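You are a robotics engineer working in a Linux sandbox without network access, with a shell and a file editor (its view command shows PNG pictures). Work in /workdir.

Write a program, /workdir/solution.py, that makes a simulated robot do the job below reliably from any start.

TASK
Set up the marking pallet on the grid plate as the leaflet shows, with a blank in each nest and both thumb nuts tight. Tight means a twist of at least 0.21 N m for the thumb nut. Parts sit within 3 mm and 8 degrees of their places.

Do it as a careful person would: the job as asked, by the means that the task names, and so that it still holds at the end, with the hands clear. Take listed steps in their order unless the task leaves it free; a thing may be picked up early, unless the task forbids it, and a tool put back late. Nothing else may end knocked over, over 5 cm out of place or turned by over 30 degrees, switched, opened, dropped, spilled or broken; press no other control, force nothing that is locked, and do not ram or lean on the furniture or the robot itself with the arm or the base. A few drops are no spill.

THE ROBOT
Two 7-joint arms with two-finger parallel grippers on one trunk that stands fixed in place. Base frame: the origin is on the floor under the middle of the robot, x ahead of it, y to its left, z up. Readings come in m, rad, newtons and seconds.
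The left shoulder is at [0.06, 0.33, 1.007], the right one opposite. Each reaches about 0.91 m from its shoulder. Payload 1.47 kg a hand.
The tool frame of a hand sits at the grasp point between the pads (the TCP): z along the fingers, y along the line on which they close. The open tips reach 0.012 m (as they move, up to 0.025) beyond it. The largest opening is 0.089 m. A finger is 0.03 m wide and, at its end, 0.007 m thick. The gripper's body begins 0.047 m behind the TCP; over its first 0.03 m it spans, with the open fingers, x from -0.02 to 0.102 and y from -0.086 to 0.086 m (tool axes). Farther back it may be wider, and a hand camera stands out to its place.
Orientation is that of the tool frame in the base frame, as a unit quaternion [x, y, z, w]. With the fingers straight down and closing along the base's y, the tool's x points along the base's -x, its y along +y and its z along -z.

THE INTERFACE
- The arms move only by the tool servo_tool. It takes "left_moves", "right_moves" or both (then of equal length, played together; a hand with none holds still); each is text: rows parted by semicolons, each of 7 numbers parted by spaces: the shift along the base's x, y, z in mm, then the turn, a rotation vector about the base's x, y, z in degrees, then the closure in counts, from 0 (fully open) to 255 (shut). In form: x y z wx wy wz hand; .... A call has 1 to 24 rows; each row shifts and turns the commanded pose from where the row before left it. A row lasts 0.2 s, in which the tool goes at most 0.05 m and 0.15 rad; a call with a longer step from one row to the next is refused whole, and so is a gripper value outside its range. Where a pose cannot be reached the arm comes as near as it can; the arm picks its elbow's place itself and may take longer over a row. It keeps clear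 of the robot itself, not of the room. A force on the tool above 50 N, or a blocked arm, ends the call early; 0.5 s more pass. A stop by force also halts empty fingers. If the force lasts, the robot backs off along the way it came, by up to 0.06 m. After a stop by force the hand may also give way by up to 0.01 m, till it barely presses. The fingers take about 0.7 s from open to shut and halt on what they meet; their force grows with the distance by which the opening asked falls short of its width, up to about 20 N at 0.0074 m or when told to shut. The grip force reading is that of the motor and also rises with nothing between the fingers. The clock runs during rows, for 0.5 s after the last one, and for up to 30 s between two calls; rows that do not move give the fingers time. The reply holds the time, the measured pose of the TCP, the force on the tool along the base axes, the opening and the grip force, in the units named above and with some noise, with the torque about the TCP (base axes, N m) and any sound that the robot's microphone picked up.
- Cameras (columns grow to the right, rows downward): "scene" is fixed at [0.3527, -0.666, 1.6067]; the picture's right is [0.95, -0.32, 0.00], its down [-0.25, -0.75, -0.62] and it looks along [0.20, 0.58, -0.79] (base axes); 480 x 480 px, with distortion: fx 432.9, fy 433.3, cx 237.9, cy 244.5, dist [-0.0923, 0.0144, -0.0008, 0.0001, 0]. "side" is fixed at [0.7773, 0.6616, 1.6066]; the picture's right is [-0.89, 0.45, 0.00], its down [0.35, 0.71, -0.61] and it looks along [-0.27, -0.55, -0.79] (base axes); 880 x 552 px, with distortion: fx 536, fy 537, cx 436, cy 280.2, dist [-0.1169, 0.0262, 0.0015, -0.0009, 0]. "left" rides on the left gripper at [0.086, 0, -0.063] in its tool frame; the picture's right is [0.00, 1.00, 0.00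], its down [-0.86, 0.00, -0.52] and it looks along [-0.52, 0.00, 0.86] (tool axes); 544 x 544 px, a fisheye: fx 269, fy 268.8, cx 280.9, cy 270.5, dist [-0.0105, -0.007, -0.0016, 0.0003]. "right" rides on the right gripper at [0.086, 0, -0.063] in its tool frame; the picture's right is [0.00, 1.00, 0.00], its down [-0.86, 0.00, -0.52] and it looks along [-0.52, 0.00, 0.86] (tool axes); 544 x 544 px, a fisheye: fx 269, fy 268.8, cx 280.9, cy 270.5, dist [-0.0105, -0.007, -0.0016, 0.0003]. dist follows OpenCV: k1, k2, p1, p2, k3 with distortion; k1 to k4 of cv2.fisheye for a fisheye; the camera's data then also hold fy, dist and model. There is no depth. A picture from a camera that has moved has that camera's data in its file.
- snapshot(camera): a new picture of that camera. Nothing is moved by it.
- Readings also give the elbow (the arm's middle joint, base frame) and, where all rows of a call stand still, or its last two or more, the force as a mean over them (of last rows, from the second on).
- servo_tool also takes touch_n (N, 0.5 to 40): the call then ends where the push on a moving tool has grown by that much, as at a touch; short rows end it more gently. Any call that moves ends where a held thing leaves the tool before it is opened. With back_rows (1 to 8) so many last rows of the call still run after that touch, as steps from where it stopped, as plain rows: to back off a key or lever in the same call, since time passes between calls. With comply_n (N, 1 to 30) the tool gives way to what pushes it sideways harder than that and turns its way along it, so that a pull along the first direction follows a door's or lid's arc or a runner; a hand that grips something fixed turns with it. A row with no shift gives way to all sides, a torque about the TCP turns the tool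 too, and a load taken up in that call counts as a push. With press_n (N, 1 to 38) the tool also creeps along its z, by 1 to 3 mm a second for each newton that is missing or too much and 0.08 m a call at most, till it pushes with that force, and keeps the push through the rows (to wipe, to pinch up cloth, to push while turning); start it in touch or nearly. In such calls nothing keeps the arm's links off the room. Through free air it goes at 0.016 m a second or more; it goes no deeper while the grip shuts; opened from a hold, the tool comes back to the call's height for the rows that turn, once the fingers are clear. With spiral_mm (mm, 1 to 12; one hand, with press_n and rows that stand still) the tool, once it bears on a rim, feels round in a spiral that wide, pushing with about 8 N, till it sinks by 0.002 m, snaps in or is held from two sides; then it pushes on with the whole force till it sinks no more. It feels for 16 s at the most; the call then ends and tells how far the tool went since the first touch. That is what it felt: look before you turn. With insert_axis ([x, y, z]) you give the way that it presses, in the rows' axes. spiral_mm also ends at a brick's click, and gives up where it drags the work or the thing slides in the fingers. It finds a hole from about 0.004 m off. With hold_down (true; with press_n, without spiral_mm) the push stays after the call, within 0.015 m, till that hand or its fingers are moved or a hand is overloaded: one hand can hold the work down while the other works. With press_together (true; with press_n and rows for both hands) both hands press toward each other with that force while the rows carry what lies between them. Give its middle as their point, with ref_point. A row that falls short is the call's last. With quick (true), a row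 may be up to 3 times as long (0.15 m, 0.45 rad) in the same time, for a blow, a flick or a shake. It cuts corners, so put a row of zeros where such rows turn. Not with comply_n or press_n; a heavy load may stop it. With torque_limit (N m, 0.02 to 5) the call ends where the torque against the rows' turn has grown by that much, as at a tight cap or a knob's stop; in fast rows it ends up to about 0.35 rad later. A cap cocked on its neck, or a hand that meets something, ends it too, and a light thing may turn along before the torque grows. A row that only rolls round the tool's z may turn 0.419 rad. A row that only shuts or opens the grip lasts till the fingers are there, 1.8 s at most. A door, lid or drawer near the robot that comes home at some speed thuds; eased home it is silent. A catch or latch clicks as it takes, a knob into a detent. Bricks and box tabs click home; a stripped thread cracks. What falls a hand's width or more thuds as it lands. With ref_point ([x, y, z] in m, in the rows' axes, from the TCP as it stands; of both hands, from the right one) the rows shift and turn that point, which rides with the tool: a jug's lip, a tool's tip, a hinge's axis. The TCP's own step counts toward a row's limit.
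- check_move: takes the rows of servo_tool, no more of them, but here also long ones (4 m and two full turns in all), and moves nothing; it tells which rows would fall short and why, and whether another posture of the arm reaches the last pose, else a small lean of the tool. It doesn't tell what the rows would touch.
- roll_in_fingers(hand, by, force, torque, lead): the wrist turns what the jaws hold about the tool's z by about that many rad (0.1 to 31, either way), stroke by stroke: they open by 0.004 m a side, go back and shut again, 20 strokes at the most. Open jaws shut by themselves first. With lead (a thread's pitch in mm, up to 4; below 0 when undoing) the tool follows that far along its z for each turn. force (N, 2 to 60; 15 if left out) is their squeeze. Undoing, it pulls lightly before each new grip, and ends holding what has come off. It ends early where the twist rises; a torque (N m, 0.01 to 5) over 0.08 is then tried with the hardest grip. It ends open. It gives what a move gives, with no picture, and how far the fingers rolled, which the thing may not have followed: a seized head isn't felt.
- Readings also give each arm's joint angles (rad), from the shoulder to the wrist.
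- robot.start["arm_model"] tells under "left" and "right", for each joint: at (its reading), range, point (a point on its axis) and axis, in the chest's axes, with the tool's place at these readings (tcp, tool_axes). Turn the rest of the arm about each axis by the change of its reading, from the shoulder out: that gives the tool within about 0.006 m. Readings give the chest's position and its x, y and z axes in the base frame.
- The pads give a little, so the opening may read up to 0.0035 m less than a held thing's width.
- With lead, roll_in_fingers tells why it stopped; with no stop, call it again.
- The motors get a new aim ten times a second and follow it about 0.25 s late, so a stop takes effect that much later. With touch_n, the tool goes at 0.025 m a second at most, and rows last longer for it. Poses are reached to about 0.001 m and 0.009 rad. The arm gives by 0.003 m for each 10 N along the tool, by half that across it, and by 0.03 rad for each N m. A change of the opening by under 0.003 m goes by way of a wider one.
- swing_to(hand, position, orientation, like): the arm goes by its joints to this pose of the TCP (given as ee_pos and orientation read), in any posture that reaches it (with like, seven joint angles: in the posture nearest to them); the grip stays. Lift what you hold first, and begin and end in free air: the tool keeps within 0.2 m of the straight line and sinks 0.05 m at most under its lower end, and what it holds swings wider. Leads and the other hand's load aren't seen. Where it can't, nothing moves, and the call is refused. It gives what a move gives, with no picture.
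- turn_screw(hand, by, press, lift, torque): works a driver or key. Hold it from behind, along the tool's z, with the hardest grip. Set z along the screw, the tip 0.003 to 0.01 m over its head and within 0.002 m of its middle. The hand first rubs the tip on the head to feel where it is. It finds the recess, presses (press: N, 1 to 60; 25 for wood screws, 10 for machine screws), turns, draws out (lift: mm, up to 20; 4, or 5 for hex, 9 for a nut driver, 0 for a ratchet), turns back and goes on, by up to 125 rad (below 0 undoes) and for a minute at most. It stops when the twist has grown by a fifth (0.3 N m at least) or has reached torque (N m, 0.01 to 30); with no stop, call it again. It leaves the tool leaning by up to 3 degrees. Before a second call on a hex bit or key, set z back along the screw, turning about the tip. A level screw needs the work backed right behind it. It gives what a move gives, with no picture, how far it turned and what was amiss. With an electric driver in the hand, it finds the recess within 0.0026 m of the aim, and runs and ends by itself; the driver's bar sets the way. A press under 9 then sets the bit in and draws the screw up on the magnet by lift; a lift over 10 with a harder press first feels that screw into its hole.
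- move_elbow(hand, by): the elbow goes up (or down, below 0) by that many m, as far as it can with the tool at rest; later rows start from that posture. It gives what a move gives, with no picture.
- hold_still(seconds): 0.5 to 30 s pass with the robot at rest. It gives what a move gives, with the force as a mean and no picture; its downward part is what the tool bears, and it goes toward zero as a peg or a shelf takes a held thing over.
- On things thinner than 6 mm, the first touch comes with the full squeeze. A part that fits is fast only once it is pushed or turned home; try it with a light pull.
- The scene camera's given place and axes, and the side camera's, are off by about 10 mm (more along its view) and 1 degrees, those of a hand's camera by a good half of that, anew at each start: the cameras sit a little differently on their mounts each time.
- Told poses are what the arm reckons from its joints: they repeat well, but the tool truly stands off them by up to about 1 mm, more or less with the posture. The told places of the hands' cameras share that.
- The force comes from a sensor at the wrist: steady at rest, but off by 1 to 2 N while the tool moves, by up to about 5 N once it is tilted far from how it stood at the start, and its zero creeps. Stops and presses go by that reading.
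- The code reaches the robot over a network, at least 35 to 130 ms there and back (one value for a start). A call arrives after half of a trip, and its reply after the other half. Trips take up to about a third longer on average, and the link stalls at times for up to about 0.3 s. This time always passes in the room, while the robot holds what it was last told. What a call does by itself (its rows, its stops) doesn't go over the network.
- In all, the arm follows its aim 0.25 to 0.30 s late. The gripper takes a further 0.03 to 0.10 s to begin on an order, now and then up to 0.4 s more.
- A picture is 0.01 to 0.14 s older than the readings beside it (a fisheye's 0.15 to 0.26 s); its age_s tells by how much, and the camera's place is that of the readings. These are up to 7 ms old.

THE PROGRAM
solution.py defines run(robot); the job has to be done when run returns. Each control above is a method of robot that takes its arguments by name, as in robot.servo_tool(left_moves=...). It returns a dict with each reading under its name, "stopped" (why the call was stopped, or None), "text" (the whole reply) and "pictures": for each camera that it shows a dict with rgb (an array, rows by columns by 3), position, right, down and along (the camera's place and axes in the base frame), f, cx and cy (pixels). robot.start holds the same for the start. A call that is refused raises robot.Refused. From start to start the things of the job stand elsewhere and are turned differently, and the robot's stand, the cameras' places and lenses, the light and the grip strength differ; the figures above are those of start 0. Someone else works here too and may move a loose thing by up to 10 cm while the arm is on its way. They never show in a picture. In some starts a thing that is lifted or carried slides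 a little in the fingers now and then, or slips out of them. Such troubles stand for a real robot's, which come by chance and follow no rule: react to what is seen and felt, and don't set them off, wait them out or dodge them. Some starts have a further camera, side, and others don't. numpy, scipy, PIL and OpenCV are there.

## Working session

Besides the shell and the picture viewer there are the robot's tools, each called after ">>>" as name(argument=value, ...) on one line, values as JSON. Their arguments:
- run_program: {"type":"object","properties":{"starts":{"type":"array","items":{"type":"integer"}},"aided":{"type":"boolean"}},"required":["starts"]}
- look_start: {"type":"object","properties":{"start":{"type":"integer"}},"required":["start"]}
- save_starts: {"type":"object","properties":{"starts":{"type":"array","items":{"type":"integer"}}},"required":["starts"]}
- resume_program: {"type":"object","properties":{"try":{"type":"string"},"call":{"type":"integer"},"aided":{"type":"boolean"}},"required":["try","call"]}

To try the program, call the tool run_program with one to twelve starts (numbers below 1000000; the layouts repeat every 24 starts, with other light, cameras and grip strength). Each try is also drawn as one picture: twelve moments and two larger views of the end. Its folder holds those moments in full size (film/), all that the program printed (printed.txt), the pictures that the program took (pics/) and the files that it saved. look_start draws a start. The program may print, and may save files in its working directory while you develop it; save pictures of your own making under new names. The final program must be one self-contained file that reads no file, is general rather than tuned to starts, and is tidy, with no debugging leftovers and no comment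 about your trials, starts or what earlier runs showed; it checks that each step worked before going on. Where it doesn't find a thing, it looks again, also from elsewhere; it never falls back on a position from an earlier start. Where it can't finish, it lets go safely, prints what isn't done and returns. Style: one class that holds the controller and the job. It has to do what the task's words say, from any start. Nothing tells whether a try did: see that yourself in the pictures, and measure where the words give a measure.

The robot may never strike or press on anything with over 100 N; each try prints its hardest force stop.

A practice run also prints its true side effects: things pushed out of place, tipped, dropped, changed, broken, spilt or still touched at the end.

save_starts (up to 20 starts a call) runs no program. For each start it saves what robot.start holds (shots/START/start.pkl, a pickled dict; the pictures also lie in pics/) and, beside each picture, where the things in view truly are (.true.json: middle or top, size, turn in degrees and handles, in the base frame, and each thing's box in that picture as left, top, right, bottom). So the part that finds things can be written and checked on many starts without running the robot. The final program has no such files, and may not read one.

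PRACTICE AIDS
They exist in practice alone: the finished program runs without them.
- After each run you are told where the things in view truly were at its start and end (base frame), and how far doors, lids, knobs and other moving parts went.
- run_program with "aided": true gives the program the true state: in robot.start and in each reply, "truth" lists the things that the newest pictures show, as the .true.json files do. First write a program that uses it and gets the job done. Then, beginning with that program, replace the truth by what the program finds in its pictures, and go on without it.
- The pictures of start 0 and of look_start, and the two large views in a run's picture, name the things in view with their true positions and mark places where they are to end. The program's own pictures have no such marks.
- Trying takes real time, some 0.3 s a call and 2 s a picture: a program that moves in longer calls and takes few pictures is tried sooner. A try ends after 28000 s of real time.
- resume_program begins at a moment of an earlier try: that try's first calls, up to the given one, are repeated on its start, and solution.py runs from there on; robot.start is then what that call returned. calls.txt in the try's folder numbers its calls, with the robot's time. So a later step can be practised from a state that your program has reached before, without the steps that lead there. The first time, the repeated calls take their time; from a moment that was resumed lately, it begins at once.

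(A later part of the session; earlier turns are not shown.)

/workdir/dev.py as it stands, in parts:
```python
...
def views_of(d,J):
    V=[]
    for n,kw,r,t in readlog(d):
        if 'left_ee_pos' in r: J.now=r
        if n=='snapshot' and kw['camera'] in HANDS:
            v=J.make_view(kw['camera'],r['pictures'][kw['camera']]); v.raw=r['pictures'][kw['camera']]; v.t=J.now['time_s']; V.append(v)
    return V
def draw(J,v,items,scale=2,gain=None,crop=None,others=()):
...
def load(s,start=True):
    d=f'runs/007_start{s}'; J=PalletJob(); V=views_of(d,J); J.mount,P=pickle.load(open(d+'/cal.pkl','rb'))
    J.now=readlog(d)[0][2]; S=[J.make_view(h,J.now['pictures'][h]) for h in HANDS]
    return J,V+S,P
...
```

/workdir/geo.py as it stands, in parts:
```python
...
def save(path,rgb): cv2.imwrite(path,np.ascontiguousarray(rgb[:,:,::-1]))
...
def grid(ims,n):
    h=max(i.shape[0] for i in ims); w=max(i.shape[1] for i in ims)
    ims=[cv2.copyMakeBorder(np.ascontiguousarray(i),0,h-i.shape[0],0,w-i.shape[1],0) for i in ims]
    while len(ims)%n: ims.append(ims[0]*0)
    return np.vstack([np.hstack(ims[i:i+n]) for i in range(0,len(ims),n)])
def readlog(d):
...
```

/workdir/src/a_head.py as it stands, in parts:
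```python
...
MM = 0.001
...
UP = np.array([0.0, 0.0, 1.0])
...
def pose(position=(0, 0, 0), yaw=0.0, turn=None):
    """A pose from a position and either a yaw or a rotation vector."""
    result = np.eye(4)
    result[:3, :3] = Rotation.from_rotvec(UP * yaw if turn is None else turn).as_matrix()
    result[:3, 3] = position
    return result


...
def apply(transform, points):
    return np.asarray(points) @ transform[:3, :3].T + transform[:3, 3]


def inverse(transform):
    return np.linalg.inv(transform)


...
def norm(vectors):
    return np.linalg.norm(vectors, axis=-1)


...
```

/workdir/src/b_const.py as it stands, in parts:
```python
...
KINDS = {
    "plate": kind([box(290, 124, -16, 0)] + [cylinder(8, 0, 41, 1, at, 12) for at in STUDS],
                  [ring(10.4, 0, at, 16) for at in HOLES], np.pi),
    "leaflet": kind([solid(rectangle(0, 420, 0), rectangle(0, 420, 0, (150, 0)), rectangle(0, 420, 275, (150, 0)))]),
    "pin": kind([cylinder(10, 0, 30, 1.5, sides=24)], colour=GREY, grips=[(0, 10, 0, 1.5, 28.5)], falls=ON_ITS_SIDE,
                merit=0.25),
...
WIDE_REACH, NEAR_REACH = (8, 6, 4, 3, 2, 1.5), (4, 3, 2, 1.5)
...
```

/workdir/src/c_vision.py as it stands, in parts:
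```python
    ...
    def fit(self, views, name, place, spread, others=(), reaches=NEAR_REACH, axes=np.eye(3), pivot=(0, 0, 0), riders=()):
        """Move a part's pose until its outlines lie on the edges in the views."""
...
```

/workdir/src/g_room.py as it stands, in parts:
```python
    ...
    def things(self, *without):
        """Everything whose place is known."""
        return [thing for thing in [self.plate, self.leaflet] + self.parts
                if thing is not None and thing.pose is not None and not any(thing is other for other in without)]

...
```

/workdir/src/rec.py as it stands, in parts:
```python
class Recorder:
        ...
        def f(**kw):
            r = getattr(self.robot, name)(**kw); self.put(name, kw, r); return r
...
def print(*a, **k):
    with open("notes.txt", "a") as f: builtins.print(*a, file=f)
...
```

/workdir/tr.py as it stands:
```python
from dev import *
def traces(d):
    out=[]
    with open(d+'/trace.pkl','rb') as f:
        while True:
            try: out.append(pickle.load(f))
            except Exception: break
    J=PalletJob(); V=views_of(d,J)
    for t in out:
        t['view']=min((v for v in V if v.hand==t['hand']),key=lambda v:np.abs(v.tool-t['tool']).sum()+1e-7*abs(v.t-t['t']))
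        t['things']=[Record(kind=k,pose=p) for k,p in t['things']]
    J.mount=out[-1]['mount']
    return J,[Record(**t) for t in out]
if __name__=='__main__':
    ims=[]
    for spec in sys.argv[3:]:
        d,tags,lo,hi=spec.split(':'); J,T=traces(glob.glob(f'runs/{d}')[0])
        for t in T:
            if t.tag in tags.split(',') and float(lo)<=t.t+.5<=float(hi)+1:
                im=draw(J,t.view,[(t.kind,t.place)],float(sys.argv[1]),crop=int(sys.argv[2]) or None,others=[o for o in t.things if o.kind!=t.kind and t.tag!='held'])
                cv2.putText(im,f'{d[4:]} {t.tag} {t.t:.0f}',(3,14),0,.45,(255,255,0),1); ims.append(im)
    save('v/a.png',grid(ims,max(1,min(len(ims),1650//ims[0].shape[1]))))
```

View /workdir/v/a.png

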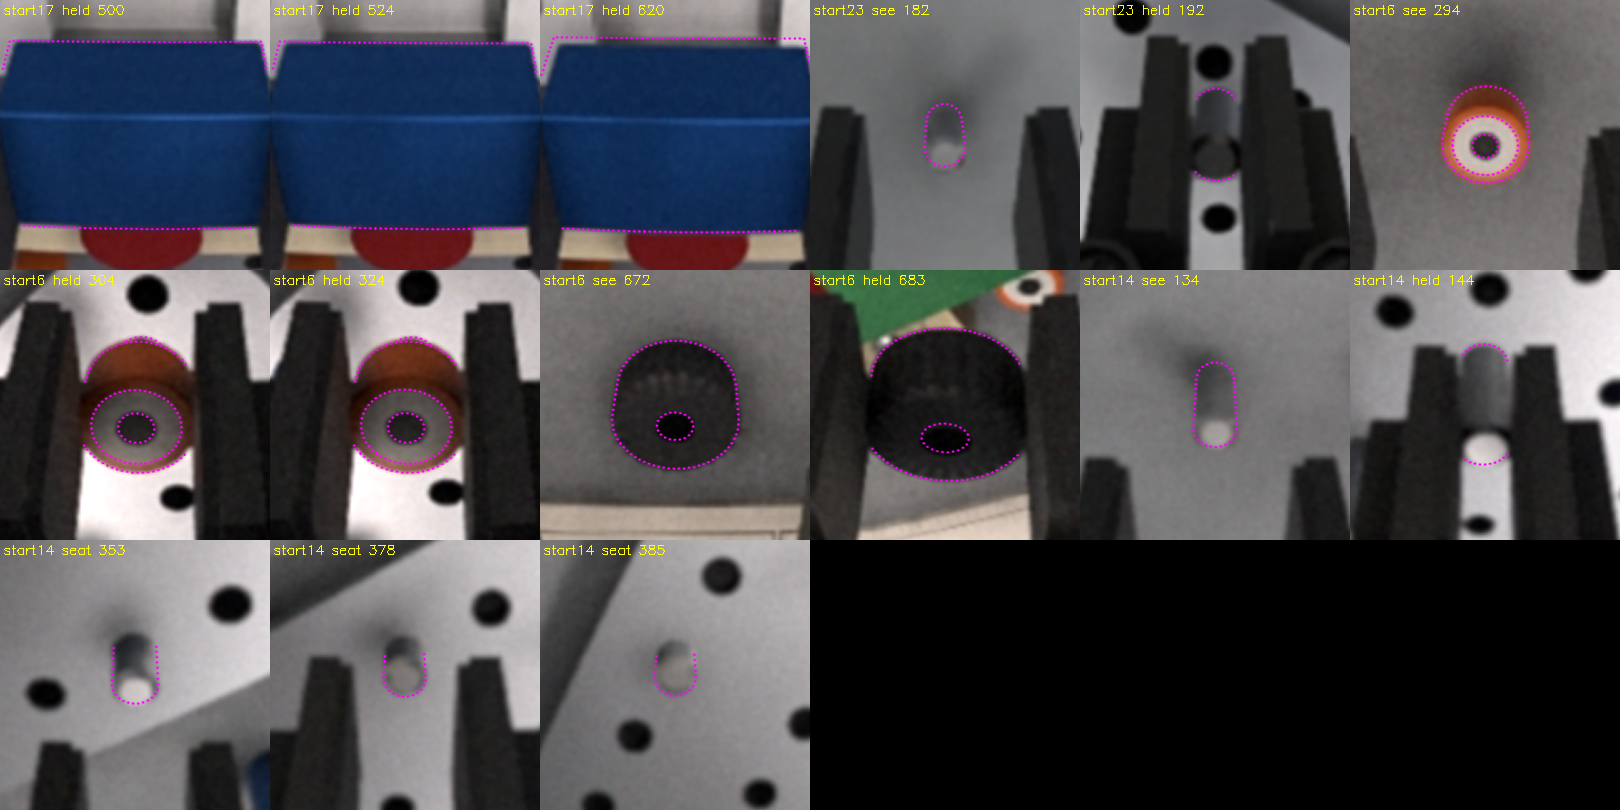

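```bash
cd /workdir && cat > lg.py <<'E'
import sys
from geo import *
np.set_printoptions(suppress=True,precision=1,linewidth=200)
def show(d,lo,hi):
    L=readlog(glob.glob('runs/'+d)[0]); last={}
    for i,(n,kw,r,t) in enumerate(L):
        if 'time_s' not in r or 'left_ee_pos' not in r: continue
        for h in('left','right'):
            p=np.array(r[h+'_ee_pos'])*1000
            if h+'_moves' in kw and n=='servo_tool' and lo<=r['time_s']<=hi:
                R=np.array([x.split() for x in kw[h+'_moves'].split(';')],float)
                print(i,round(r['time_s']),len(R),'cmd',R[:,:3].sum(0),'got',p-last[h],'at',p,'F',np.array(r[h+'_wrist_force']),'o',round(r[h+'_opening']*1000,1),*[f'{k[:6]}={v}' for k,v in kw.items() if 'moves' not in k and 'axis' not in k],(r['stopped'] or '').split('hand): ')[-1][:30])
            last[h]=p
for a in sys.argv[1:]:
    d,lo,hi=a.split(':'); print('==',d); show(d,float(lo),float(hi))
E
python lg.py 017_start12:200:224 017_start14:144:168 017_start14:210:222 017_start6:304:340 017_start4:325:340; grep -h "real\|^ *[0-9]* plate" runs/017_start1[24]/notes.txt | grep mounts | cut -c1-200
```

```text
== 017_start12
116 202 4 cmd [ -1.5  -0.2 -24.5] got [ -1.4  -0.8 -24.2] at [679.8  94.8 815.4] F [ 0.1 -0.1  0.1] o 9.9 
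117 203 7 cmd [ -0.1   0.6 -24.3] got [ 1.1  2.  -7.2] at [680.9  96.8 808.2] F [0.6 0.2 0.7] o 9.9 touch_=6 the force on the tool changed 
118 205 4 cmd [0. 0. 0.] got [ 1.5  0.1 -0.4] at [682.4  96.9 807.8] F [ 0.8 -0.2  8.3] o 9.9 press_=10 
119 222 4 cmd [0. 0. 0.] got [ 1.1  0.2 -5. ] at [683.5  97.1 802.8] F [3.6 2.8 6.6] o 9.9 press_=10 spiral=2.5 
120 223 4 cmd [0. 0. 0.] got [-0.2 -0.4  0.1] at [683.3  96.7 802.9] F [2.8 2.1 9.1] o 9.9 press_=10 
== 017_start14
82 146 4 cmd [ -1.5  -0.7 -24.5] got [ -1.5  -1.  -24.5] at [685.7 215.1 812.9] F [ 0.2  0.2 -0.5] o 10.0 
83 147 7 cmd [ -0.    0.3 -24. ] got [ 0.4  0.  -6.4] at [686.1 215.1 806.5] F [0.3 0.2 0.3] o 10.0 touch_=6 the force on the tool changed 
84 148 4 cmd [0. 0. 0.] got [ 1.7 -0.2 -0.5] at [687.8 214.9 806. ] F [-0.3  0.2  9. ] o 10.0 press_=10 
85 165 4 cmd [0. 0. 0.] got [-2.6 -1.9 -2.4] at [685.2 213.  803.6] F [4.1 1.4 8.8] o 10.0 press_=10 spiral=2.5 
86 167 4 cmd [0. 0. 0.] got [-0.4 -0.1  0. ] at [684.8 212.9 803.6] F [ 2.   0.7 10.7] o 10.0 press_=10 
87 168 4 cmd [ 0.   0.  34.3] got [-5.   0.  25.5] at [679.8 212.9 829.1] F [-0.1  0.1 -0.5] o 10.0 
== 017_start14
116 210 13 cmd [172.9 224.4   6.1] got [173.3 224.8   5.5] at [687.6 215.8 834.5] F [ 0.2 -0.1 -0.3] o 10.0 
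118 212 4 cmd [ -0.3   0.1 -25.1] got [  0.   -0.4 -24.4] at [687.6 215.4 810.1] F [ 0.   0.3 -0.2] o 10.0 
119 213 7 cmd [ -0.3   0.5 -24.7] got [-0.5  0.4 -6. ] at [687.1 215.8 804.1] F [-0.1 -0.3  0. ] o 10.0 touch_=6 the force on the tool changed 
120 215 4 cmd [0. 0. 0.] got [ 2.2 -0.5 -0.8] at [689.3 215.3 803.3] F [-0.2  0.   9.2] o 10.0 press_=10 
== 017_start6
182 304 14 cmd [-41.8 318.6   5.3] got [-42.9 318.2   4.8] at [627.6 153.8 835.6] F [-0.4  0.2  0.3] o 19.5 
184 306 4 cmd [ -1.5  -1.7 -26.8] got [ -1.3  -1.4 -27.3] at [626.3 152.4 808.3] F [-0.3  0.1  0. ] o 19.5 
185 308 7 cmd [ -0.2  -0.3 -23.5] got [ 1.1  0.3 -4.7] at [627.4 152.7 803.6] F [0.3 0.2 0.3] o 19.5 touch_=6 the force on the tool changed 
186 309 4 cmd [0. 0. 0.] got [ 0.2  0.5 -8.9] at [627.6 153.2 794.7] F [3.5 2.3 1.8] o 19.5 press_=10 
187 311 4 cmd [0. 0. 0.] got [ 0.1  0.1 -2.1] at [627.7 153.3 792.6] F [-0.1 -0.9  8.6] o 19.5 press_=10 
188 312 4 cmd [0. 0. 0.] got [ 0.3  0.2 -0.6] at [628.  153.5 792. ] F [-0.5 -1.1  9.3] o 19.5 press_=10 
189 319 4 cmd [0. 0. 0.] got [1.  1.3 0.2] at [629.  154.8 792.2] F [-1.  -1.   2.4] o 19.5 press_=10 spiral=2.5 it sank and bears again, or is
190 321 4 cmd [0. 0. 0.] got [ 0.4  0.1 -0.1] at [629.4 154.9 792.1] F [-5.  -4.5  9.5] o 19.5 press_=10 
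191 322 4 cmd [ 0.   0.  41.7] got [ 0.4 -0.4 34.1] at [629.8 154.5 826.2] F [-0.1  0.  -0.1] o 19.5 
193 324 5 cmd [-3.5 -2.6  9.9] got [-3.3 -2.  10. ] at [626.5 152.5 836.2] F [-0.2  0.  -0.1] o 19.5 
195 326 4 cmd [ -0.2  -0.1 -27.3] got [ -0.7  -0.5 -27.3] at [625.8 152.  808.9] F [-0.1  0.1  0.2] o 19.5 
196 328 7 cmd [  0.5   0.4 -24. ] got [  2.3   1.3 -12.6] at [628.1 153.3 796.3] F [ 3.1  2.4 -1.7] o 19.5 touch_=6 the force on the tool changed 
197 329 4 cmd [0. 0. 0.] got [-0.2  0.3 -4.1] at [627.9 153.6 792.2] F [-0.8 -1.2  8.5] o 19.5 press_=10 
198 331 4 cmd [0. 0. 0.] got [ 0.1  0.1 -0.1] at [628.  153.7 792.1] F [-1.2 -1.6  9.4] o 19.5 press_=10 
== 017_start4
189 325 21 cmd [  78.  -546.8 -150.8] got [  77.8 -546.5 -151.8] at [497.7  13.7 828. ] F [ 0.2  0.  -0.2] o 36.0 
191 328 12 cmd [  0.2  -0.1 -44. ] got [  0.6   0.2 -44. ] at [498.3  13.9 784. ] F [ 0.6  0.3 -0.2] o 36.0 touch_=7 
192 330 2 cmd [0. 0. 0.] got [ 0.  -0.1  0.2] at [498.3  13.8 784.2] F [0.6 0.5 0.2] o 19.5 
193 331 4 cmd [ 0.  0. 45.] got [ 0.   0.  44.9] at [498.3  13.8 829.1] F [ 0.3  0.3 -0.4] o 19.5 
195 335 15 cmd [203.8 300.2   6.1] got [204.3 299.8   6.4] at [702.6 313.6 835.5] F [ 0.5  0.4 -0.3] o 19.5 
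197 337 4 cmd [ -0.6   0.8 -25.1] got [ -1.2   0.6 -25.2] at [701.4 314.2 810.3] F [ 0.3  0.  -0.2] o 19.5 
198 338 7 cmd [  0.6   0.2 -23.9] got [ 1.  -0.1 -7.5] at [702.4 314.1 802.8] F [0.2 0.1 0. ] o 19.5 touch_=6 the force on the tool changed 
199 340 4 cmd [0. 0. 0.] got [-0.2 -0.4 -2.4] at [702.2 313.7 800.4] F [ 1.  -0.3  0.7] o 19.5 press_=10 
  81 plate [639.5  94.7 760.1] -90.0 sightings 12 stripe -8.8 mounts [array([-2.3, -0.6, -5.8]), array([ 2. ,  1.7, 13.4])]
  78 plate [648.1 140.4 760.2] -89.9 sightings 13 stripe -8.6 mounts [array([-3.9,  6.1, 10.4]), array([ 0.8, -2.1,  3.5])]
```

```bash
cd /workdir
python tr.py 1.5 0 017_start12:plate:200:200 017_start14:plate:144:144 ; grep -E "^ *[0-9]+   plate|PUT" runs/017_start14/notes.txt | head -24 | cut -c1-90
```

```text
 121 PUT pin tilt/twist [ 0.  -3.1] gap 0.007 joints [-0.4  0.6  0.7  1.8 -0.5  0.9  0.2]
 121   plate [ 0.2 -0.4  0.2  1.2] support 0.75 1152
 130   plate [0.5 0.2 0.7 0.6] support 0.76 1143
 144 PUT pin tilt/twist [10.  -4.5] gap 0.007 joints [-0.4  0.7  0.7  1.6 -0.6  0.8  0.2]
 144   plate [-1.6  0.3 -0.  -1.9] support 0.71 894
 170 PUT pin tilt/twist [10.  -4.6] gap 0.007 joints [-0.3  0.7  0.6  1.6 -0.5  0.8  0.2]
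 170   plate [ 0.2 -0.  -0.1  0.3] support 0.7 898
 210 PUT pin tilt/twist [ 0.  -4.6] gap 0.007 joints [-0.2  0.8  0.6  1.4 -0.4  1.1  0.2]
 210   plate [-0.   0.3 -0.7 -0.2] support 0.71 876
 236 PUT pin tilt/twist [ 0.  -4.6] gap 0.007 joints [-0.2  0.8  0.5  1.4 -0.4  1.1  0.1]
 236   plate [-0.2 -0.1 -0.4  0.7] support 0.7 880
 277 PUT pin tilt/twist [ 0.  -4.6] gap 0.007 joints [-0.2  0.8  0.5  1.4 -0.4  1.1  0.1]
 277   plate [-0.1 -0.2 -0.4 -0.6] support 0.71 884
 286   plate [ 0.2 -0.1 -0.5  0.7] support 0.72 836
 299 PUT pin tilt/twist [0.  4.2] gap 0.007 joints [-0.1  0.6  0.6  1.7 -0.4  0.9  0.3]
 299   plate [ 1.  -0.3  0.3 -0.3] support 0.78 1396
 308   plate [-0.1  0.1  0.5  0.2] support 0.78 1386
 321 PUT pin tilt/twist [0.  1.9] gap 0.007 joints [-0.   0.8  0.5  1.3 -0.4  1.1  0.2]
 321   plate [-0.9 -0.1 -0.1  0.8] support 0.65 983
 330   plate [-0.1 -0.2 -0.2 -0.2] support 0.66 965
 344 PUT pin tilt/twist [ 0. -4.] gap 0.007 joints [ 0.   0.7  0.5  1.6 -0.4  1.   0.2]
 344   plate [ 0.9  0.4  0.2 -0.6] support 0.77 1193
 353   plate [ 0.1 -0.   0.   0.3] support 0.76 1186
 369 PUT pin tilt/twist [20. -7.] gap 0.007 joints [-0.1  0.7  0.5  1.6 -0.5  0.6  0.2]
```

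View /workdir/v/a.png

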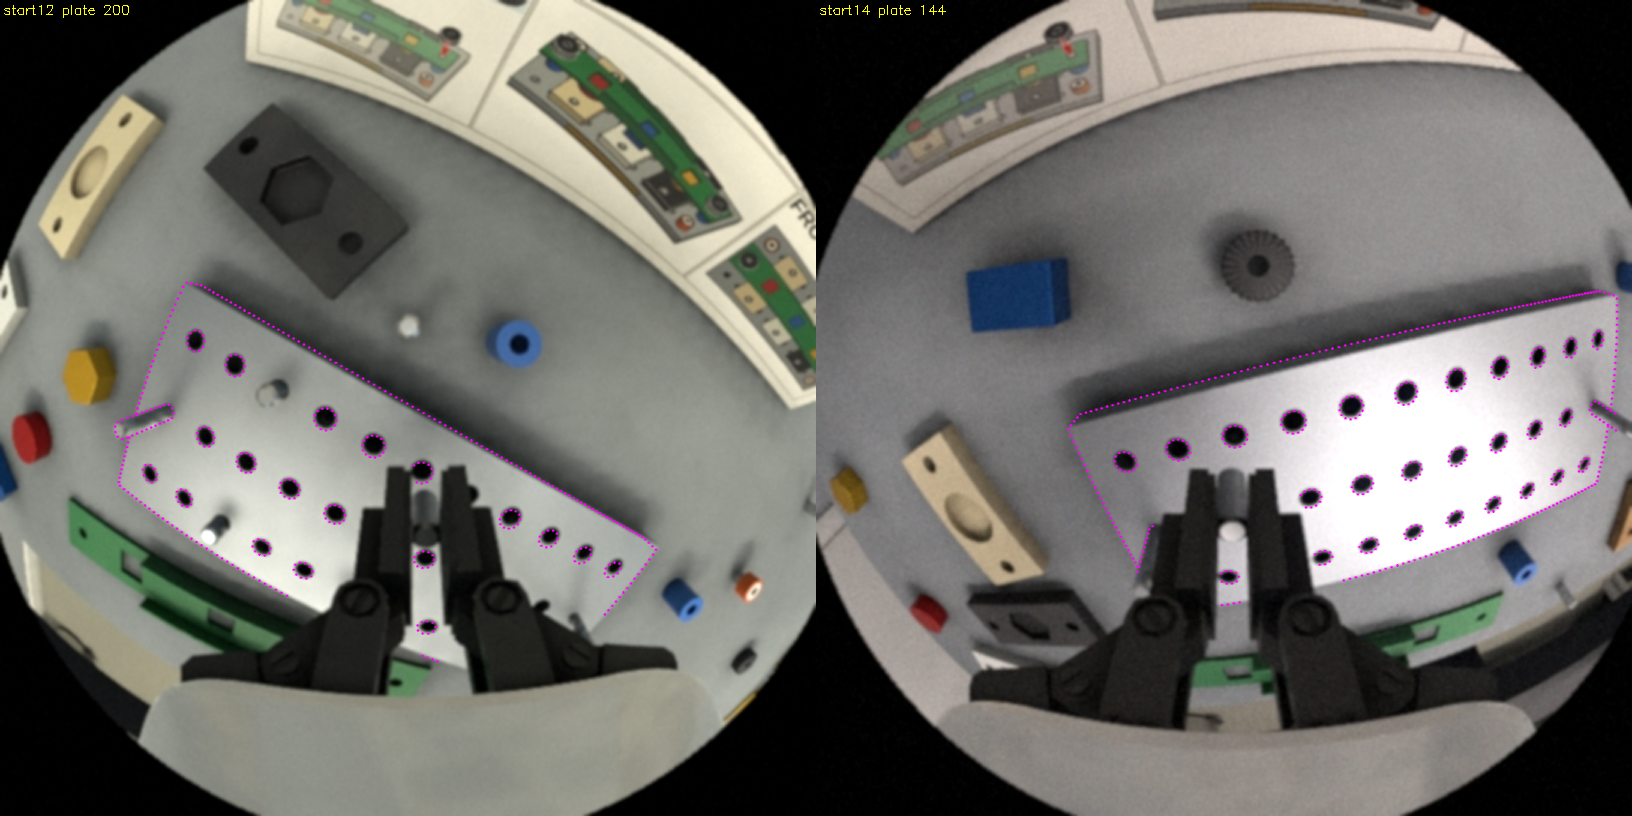

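```bash
cd /workdir && cat > t17.py <<'E'
from tr import *
rows=[]
for d in sorted(glob.glob('runs/017_start*')):
    J,T=traces(d); L=readlog(d)
    st=pickle.load(open(sorted(glob.glob(d+'/state_*'),key=lambda f:int(f.split('_')[-1][:-4]))[0],'rb'))
    P0=st['plate'].pose; seats=[(p.kind,p.seat) for p in st['parts']]
    for a,t in zip(T,T[1:]):
        if a.tag!='held' or t.tag!='plate' or a.kind not in('pin','target','spacer'): continue
        h=t.hand; Pn=t.things[0].pose
        nxt=[(n,kw,r) for n,kw,r,_ in L if n=='servo_tool' and r['time_s']>t.t+.01][:3]
        if len(nxt)<3 or 'press_n' not in nxt[2][1]: continue
        def tool(r): return pose(r[h+'_ee_pos'],turn=Rotation.from_quat(r[h+'_orientation']).as_rotvec())
        nom=inverse(t.tool)@a.nominal; fitd=inverse(t.tool)@a.place
        foot=lambda T,H:apply(T@H,[0,0,0 if (T@H)[2,2]>0 else KINDS[a.kind].height])
        f1=foot(tool(nxt[1][2]),nom); f2=foot(tool(nxt[2][2]),nom)
        seat=min((s for k,s in seats if k==a.kind),key=lambda s:norm((Pn@s)[:2,3]-f1[:2]))
        riders=[Record(kind=k,seat=s) for k,s in seats if any(o.kind==k and norm(o.pose[:3,3]-(Pn@s)[:3,3])<0.005 for o in t.things)]
        others=[o for o in t.things[1:] if not any(o.kind==r.kind and norm(o.pose[:3,3]-(Pn@r.seat)[:3,3])<0.005 for r in riders)]+[Record(kind=a.kind,pose=a.place)]
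        piv=seat[:3,3]*(1,1,0); ex=t.tool[:3,0]*(1,1,0); ex/=norm(ex); R=np.array([ex,np.cross(UP,ex),UP])
        A=apply(t.place,piv); Bf=J.fit([t.view],'plate',P0,[2*MM,2*MM,2*MM,.01,.01,.01],others,WIDE_REACH,pivot=piv,riders=riders); B=apply(Bf.pose,piv)
        rows.append(dict(s=d.split('start')[1],t=t.t,k=a.kind,h=h,f1=R@(f1-A)/MM,f2=R@(f2-A)/MM,B=R@(B-A)/MM,P=R@(apply(P0,piv)-A)/MM,hand=R@(foot(t.tool,fitd)-foot(t.tool,nom))/MM,F=R@np.array(nxt[1][2][h+'_wrist_force']),F2=R@np.array(nxt[2][2][h+'_wrist_force']),tilt=Bf.change[3:5]/MM,sup=Bf.support,out=ex[0],z=(f2[2]-(Pn@seat)[2,3])/MM))
pickle.dump(rows,open('t17.pkl','wb'))
E
python t17.py; python - <<'E'
import pickle,numpy as np
np.set_printoptions(suppress=True,precision=1,linewidth=200)
R=pickle.load(open('/workdir/t17.pkl','rb'))
for r in R:
    if r['z']>2.5 or r['s'] in('12',): print(r['s'],int(r['t']),r['k'],r['h'][0],'f1',r['f1'],'f2',r['f2'][:2],'B',r['B'],'P',r['P'],'hand',r['hand'],'tilt',r['tilt'],round(r['sup'],2))
G=[r for r in R if r['z']<2.5]
g=lambda k:np.array([r[k] for r in G])
print(len(G))
for name,v in (('A',g('f1')),('B',g('f1')-g('B')),('P',g('f1')-g('P')),('A+hand',g('f1')+g('hand')),('B+hand',g('f1')+g('hand')-g('B')),('P+hand',g('f1')+g('hand')-g('P')),('f2 A',g('f2')),('F',g('F')),('F2',g('F2')),('hand',g('hand')),('B-A',g('B'))):
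    print(name,np.round(v.mean(0)[:2],2).tolist(),np.round(v.std(0)[:2],2).tolist())
print('z A',(g('z')).std(),'z B',(g('z')-g('B')[:,2]).std(),'z P',(g('z')-g('P')[:,2]).std())
E
```

```text
12 126 pin l f1 [  0.3   0.5 -14.3] f2 [1.2 0.4] B [-0.  0. -0.] P [ 0.3  0.  -0.3] hand [-0.6 -0.5  0. ] tilt [-0.1 -0.7] 0.88
12 148 pin l f1 [  1.3   0.1 -14.1] f2 [2. 0.] B [ 0.1 -0.1  0.1] P [ 0.9 -0.5  0.1] hand [-0.5 -0.3  0. ] tilt [1.9 0.2] 0.81
12 170 pin l f1 [  0.6   0.3 -14.3] f2 [1.3 0. ] B [-0.  0. -0.] P [-0.1 -0.1 -0.2] hand [-0.6 -0.4 -0. ] tilt [-1.6 -0.5] 0.87
12 199 pin r f1 [ 1.6  1.3 -0.9] f2 [3.4 0.6] B [-0.  -0.   0.1] P [ 1.2 -0.4 -0.1] hand [-1.6 -0.2  0. ] tilt [ 0.9 -2. ] 0.57
12 226 pin r f1 [ 0.5 -1.1 -5.2] f2 [ 1.9 -0.8] B [-0.   0.1  0.1] P [ 1.4 -0.4 -0.1] hand [-1.5  0.3 -0.4] tilt [ 0.3 -2.9] 0.56
12 271 pin r f1 [ 0.6  0.2 -2.1] f2 [1.1 0.3] B [0.1 0.1 0.1] P [-0.3  0.3 -0.4] hand [-0.6  0.5  0. ] tilt [-1.5  1.9] 0.78
14 143 pin l f1 [ 0.4 -0.4 -0.4] f2 [ 2.4 -0.1] B [ 0.  -0.   0.2] P [0.8 0.2 0.2] hand [-2.1  0.4 -0.1] tilt [ 0.1 -4.4] 0.71
14 210 pin l f1 [-0.3  0.1  0.7] f2 [2.3 0.2] B [ 0.4 -0.1  0.8] P [ 0.8 -0.1  0.9] hand [-1.9 -0.1  0. ] tilt [-0.5 -6.2] 0.72
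14 398 spacer l f1 [ 0.   0.5 31.5] f2 [-0.3  0.6] B [-0.1 -0.  -0.1] P [-0.5  0.2 -0.1] hand [ 0.1 -0.3  0. ] tilt [-1.6 -0.3] 0.75
14 488 target r f1 [ 0.4  0.7 -1.6] f2 [0.2 0.8] B [ 0. -0. -0.] P [0.3 0.3 0.2] hand [-0.2 -0.5  0. ] tilt [0.5 0.9] 0.86
20 247 spacer r f1 [ 0.5  0.1 40. ] f2 [-0.1  0.4] B [0.  0.  0.3] P [-0.9 -0.4 -0.6] hand [-0.2 -0.4 -0. ] tilt [ 2.4 -2.8] 0.85
4 335 target l f1 [ 0.4 -0.3 -1.6] f2 [ 0.3 -0.8] B [-0.4 -0.  -0.3] P [ 0.3 -0.6 -0.1] hand [-0.6 -0.   0. ] tilt [-2.3 -2.6] 0.85
6 304 target r f1 [ 1.3 -0.3  0.8] f2 [ 2.2 -0.2] B [0.  0.2 0.5] P [3.3 0.  2.3] hand [-0.1 -0.4  0.1] tilt [ -4.1 -10.6] 0.74
80
A [0.55, 0.15] [0.47, 0.37]
B [0.53, 0.14] [0.46, 0.38]
P [0.38, -0.01] [0.46, 0.45]
A+hand [-0.04, -0.06] [0.53, 0.35]
B+hand [-0.06, -0.07] [0.51, 0.35]
P+hand [-0.21, -0.22] [0.47, 0.38]
f2 A [1.07, 0.14] [0.55, 0.38]
F [0.01, -0.02] [0.85, 0.47]
F2 [-3.91, 0.27] [1.6, 1.41]
hand [-0.59, -0.21] [0.5, 0.28]
B-A [0.02, 0.0] [0.11, 0.09]
z A 0.4999855949274642 z B 0.5593123609354257 z P 0.5792755125827324
```

```bash
cd /workdir
cat > sl.py <<'E'
import sys
from geo import *
np.set_printoptions(suppress=True,precision=0,linewidth=200)
for d in sorted(sum((glob.glob('runs/'+a) for a in sys.argv[1:]),[])):
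    L=[x for x in readlog(d) if 'left_ee_pos' in x[2]]
    for i,(n,kw,r,t) in enumerate(L):
        if 'left the tool' in (r.get('stopped') or ''):
            h='left' if 'left hand' in r['stopped'] else 'right'
            j=max(k for k in range(i) if L[k][2][h+'_opening']>L[i-1][2][h+'_opening']+0.003)+1
            print(d[5:],'grip t',round(L[j][2]['time_s']),np.array(L[j][2][h+'_ee_pos'])*1000,'w',L[j][2][h+'_opening'],'slip t',round(r['time_s']),np.array(r[h+'_ee_pos'])*1000,'call',i-j,r['stopped'][:18],'of',len(kw[h+'_moves'].split(';')),[l for l in r['text'].split('\n') if 'sound' in l or 'heard' in l])
E
python sl.py '017*' '016*' '015*'; grep -A9 "hexagon blank: it slipped" runs/017_start20/notes.txt | cut -c1-120; grep -A12 "nut: it is not where" runs/017_start6/notes.txt | cut -c1-120;  grep -A7 "round nest: it slipped" runs/017_start6/notes.txt | grep -v plate| cut -c1-120; grep -A5 "slipped" runs/017_start9/notes.txt | cut -c1-120; ls runs/017_start20/pics | tail -50 | head -8
```

```text
016_start3 grip t 570 [ 612. -191.  770.] w 0.0273 slip t 575 [579. -64. 870.] call 2 stopped in row 9 ( of 9 []
016_start3 grip t 1047 [467. 159. 823.] w 0.0275 slip t 1050 [466. 163. 878.] call 2 stopped in row 4 ( of 4 []
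017_start20 grip t 468 [564. 230. 778.] w 0.0319 slip t 474 [613. -74. 849.] call 2 stopped in row 14  of 14 []
017_start6 grip t 459 [747. 380. 772.] w 0.05 slip t 461 [747. 380. 816.] call 1 stopped in row 4 ( of 4 []
017_start9 grip t 220 [ 569. -443.  784.] w 0.0101 slip t 224 [ 664. -289.  832.] call 2 stopped in row 9 ( of 15 []
hexagon blank: it slipped out of the fingers.
 482   plate [-0.4  0.3 -0.3  0.6] support 0.71 1434
 482   seat hexagon blank [-0.9 -0.3 -6. ] support 0.39 63 merit 0.05
 482   plate [-0.1 -0.  -0.2  1.6] support 0.71 1646
 482   seat hexagon blank [ 0.3  0.1 -2.7] support 0.37 63 merit 0.05
 486   candidate [624.2 -34.  776. ] up 0.0 0.39 0.33
 631   candidate [ 486.1 -549.2  750. ] up 1.0 0.37 0.24
Giving up: it was not found.
Not done: hexagon blank, mask, nut, nut
END 729.5
nut: it is not where it was.
 664   candidate [741.  -69.5 747. ] up 1.0 0.54 0.49
 664 PICK nut right tilt/twist [  0.  158.7] cost 7.5 gap 0.016  at [740.8 -69.5 740. ]
 672   see nut [0.9 0.1] 0.0 merit 0.49
 678   shut 27.9 miss [-0.4  1.1  0.4] grip 28.1
 683 PUT nut tilt/twist [  0.  108.4] gap 0.007 joints [ 0.6  1.1  0.4  0.7 -0.4  1.4 -1.8]
 683   held [  1.5   0.2 -60.1   0. ] doubt [0.3 0.1 7.6 0. ] support 0.78 92 merit 0.67
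 683   plate [ 2.  -3.  -2.7  6.9] support 0.63 1081
 687   touch [0.5 0.  9.7]
 687   range -0.4 0.2 rolling False
 689   stroke 0.4 [2.7 3.4 9.4] F [-0.6  0.1  1.4] M 0.0 o 0.0279  
nut: it slipped out of the fingers.
A view was left out: the arm fell short (None).
round nest: it slipped out of the fingers.
 450   candidate [752.  352.8 747. ] up 1.0 0.93 0.93
 450 PICK round nest left tilt/twist [  0.  -82.7] cost 2.8 gap 0.016  at [752.1 352.8 740. ]
 454   see round nest [-0.3 -0.2] -0.1 merit 0.93
 459   shut 50.0 miss [ 0.2  0.5 -0.1] grip 27.9
round nest: it slipped out of the fingers.
 475   candidate [752.7 353.8 747. ] up 1.0 0.93 0.94
 475 PICK round nest left tilt/twist [  0.  -82.6] cost 2.8 gap 0.016  at [752.8 353.8 740. ]
 479   see round nest [-0.  -0.5] -0.1 merit 0.93
 484   shut 50.0 miss [ 0.2 -0.2 -0.3] grip 27.8
 490 PUT round nest tilt/twist [ 0.  26.6] gap 0.007 joints [ 0.2  0.4  0.2  1.9 -0.1  0.9  0.5]
 490   held [ 0.1  0.1 -7.8 -0.7] doubt [0.  0.1 1.3 1.1] support 0.82 490 merit 0.79
pin: it slipped out of the fingers.
A view was left out: the arm fell short (None).
 238   candidate [ 575.3 -427.   745. ] up 0.0 0.41 0.39
Traceback (most recent call last):
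  File "solution.py", line 1500, in dev_run
    else: J.run()
433_right.json
433_right.png
436_right.json
436_right.png
439_right.json
439_right.png
442_right.json
442_right.png
```

```bash
cd /workdir && grep -h "mounts" runs/017_start*/notes.txt | cut -c1-150; grep -B4 "nut: it is not where" runs/017_start6/notes.txt | cut -c1-120; grep -E "PUT|  plate" runs/017_start6/notes.txt | grep -A1 PUT | grep -v "^--" | paste - - | sed 's/gap.*\]\t//' | cut -c1-120 | head -30; python - <<'E'
from tr import *
ims=[]
J,T=traces('runs/017_start20'); t=[t for t in T if t.tag=='candidate'][0]
ims.append(draw(J,t.view,[(t.kind,t.place)],2,crop=520))
J,T=traces('runs/017_start6'); V=views_of('runs/017_start6',J); V=[v for v in V if v.t>689]
for v in V[:2]: ims.append(cv2.resize(show(v),(520,520)))
save('v/a.png',grid(ims,3))
E
```

```text
  81 plate [639.5  94.7 760.1] -90.0 sightings 12 stripe -8.8 mounts [array([-2.3, -0.6, -5.8]), array([ 2. ,  1.7, 13.4])]
  78 plate [648.1 140.4 760.2] -89.9 sightings 13 stripe -8.6 mounts [array([-3.9,  6.1, 10.4]), array([ 0.8, -2.1,  3.5])]
  82 plate [665.2  59.7 760. ] -91.7 sightings 13 stripe -7.7 mounts [array([-4.6,  3.6, -9.5]), array([ 3.5, -2. ,  1. ])]
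  82 plate [651.4 139.5 760. ] -89.9 sightings 14 stripe -9.6 mounts [array([-0.2,  0.2,  4.8]), array([3.9, 1.8, 5. ])]
  83 plate [685.4 143.7 760.1] -92.6 sightings 13 stripe -8.1 mounts [array([-7.6, -0.6,  1.6]), array([3.9, 6.6, 2.3])]
  80 plate [642.8  97.1 760. ] -88.5 sightings 14 stripe -5.6 mounts [array([ 4.1, -4.8, -2.1]), array([-3.7,  1.2, -1.4])]
  81 plate [622.1   0.9 760. ] -92.6 sightings 15 stripe -6.0 mounts [array([-0.8,  1.2, -8.8]), array([ 0.7,  5.1, -6.3])]
  82 plate [607.6  40.2 759.9] -88.7 sightings 14 stripe -2.1 mounts [array([-3.6, -3.3, -7.2]), array([-1.9, -3.4, -0. ])]
  80 plate [686.4  72.1 759.9] -88.0 sightings 12 stripe -8.0 mounts [array([-1. , -1.8,  1.8]), array([-2.5,  7. , -0.3])]
  80 plate [662.4 188.7 760. ] -89.8 sightings 14 stripe -5.3 mounts [array([ 1.7, -3.1, 10.4]), array([ 5.8,  1.7, -3. ])]
  85 plate [591.4  27.2 759.9] -88.3 sightings 14 stripe -9.1 mounts [array([ 6.1, -4.2, 11.1]), array([-4.5, -3. ,  0.3])]
  79 plate [668.1 -41.2 760. ] -90.2 sightings 14 stripe -11.7 mounts [array([ 3.4,  7.3, 18.8]), array([ 5.8, -2.8, 17.2])]
 640   seat mask [-0.3 -1.   4.5] support 0.62 797 merit 0.66
 640 == call 380
 640 PICK nut right tilt/twist [ 28. -21.] cost 4.7 gap 0.016 stage at [741.6 -69.4 740. ]
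 652   see nut [-1.1  0.2] 0.0 merit 0.42
nut: it is not where it was.
 122 PUT pin tilt/twist [0.  5.4]  122   plate [ 0.6 -0.   0.3  0.6] support 0.94 1191
 144 PUT pin tilt/twist [10.  -5.5]  144   plate [-0.5 -0.3  0.3 -1.6] support 0.87 801
 166 PUT pin tilt/twist [ 0.  -4.3]  166   plate [0.5 0.1 0.  2. ] support 0.92 1405
 188 PUT pin tilt/twist [ 0.  14.7]  188   plate [-0.5 -0.3 -0.2 -3. ] support 0.85 987
 210 PUT pin tilt/twist [0.  1.9]  210   plate [0.5 0.4 0.1 2.9] support 0.93 1158
 233 PUT pin tilt/twist [0.  5.5]  233   plate [-0.3 -0.1  0.  -0.9] support 0.8 859
 256 PUT spacer tilt/twist [ 10.  -41.1]  256   plate [ 0.5 -0.2  0.1  1.9] support 0.91 884
 280 PUT spacer tilt/twist [0.  8.2]  280   plate [-0.2 -0.1 -0.1  0.6] support 0.78 909
 304 PUT target tilt/twist [20.   6.3]  304   plate [-2.3 -2.4 -2.3  0.3] support 0.72 395
 324 PUT target tilt/twist [20.   6.3]  324   plate [ 0.2  0.3 -2.2 -0.1] support 0.73 404
 383 PUT target tilt/twist [0.  4.3]  383   plate [ 0.6  1.1 -0.5  2.6] support 0.77 698
 411 PUT target tilt/twist [0.  6.8]  411   plate [ 0.8 -0.  -0.   1.5] support 0.89 964
 490 PUT round nest tilt/twist [ 0.  26.6]  490   plate [ 0.1  0.1  0.6 -0.2] support 0.8 962
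 512 PUT oblong nest tilt/twist [ 0.  31.6]  512   plate [-0.2  0.1 -0.3 -5.2] support 0.66 1237
 538 PUT hexagon nest tilt/twist [ 0.  38.6]  538   plate [ 0.   0.5 -0.7  2.7] support 0.75 1302
 560 PUT round blank tilt/twist [ 0.  -4.7]  560   plate [ 0.8 -0.6  0.  -1.8] support 0.6 1522
 584 PUT oblong blank tilt/twist [ 0.  31.6]  584   plate [-0.3  0.2 -0.5 -1.4] support 0.62 1603
 609 PUT hexagon blank tilt/twist [  0.  -22.9]  609   plate [-0.5  0.9 -0.7  1.3] support 0.66 1089
 631 PUT mask tilt/twist [  0.  -58.4]  631   plate [-0.2 -0.6  0.2 -2.2] support 0.64 569
 683 PUT nut tilt/twist [  0.  108.4]  683   plate [ 2.  -3.  -2.7  6.9] support 0.63 1081
```

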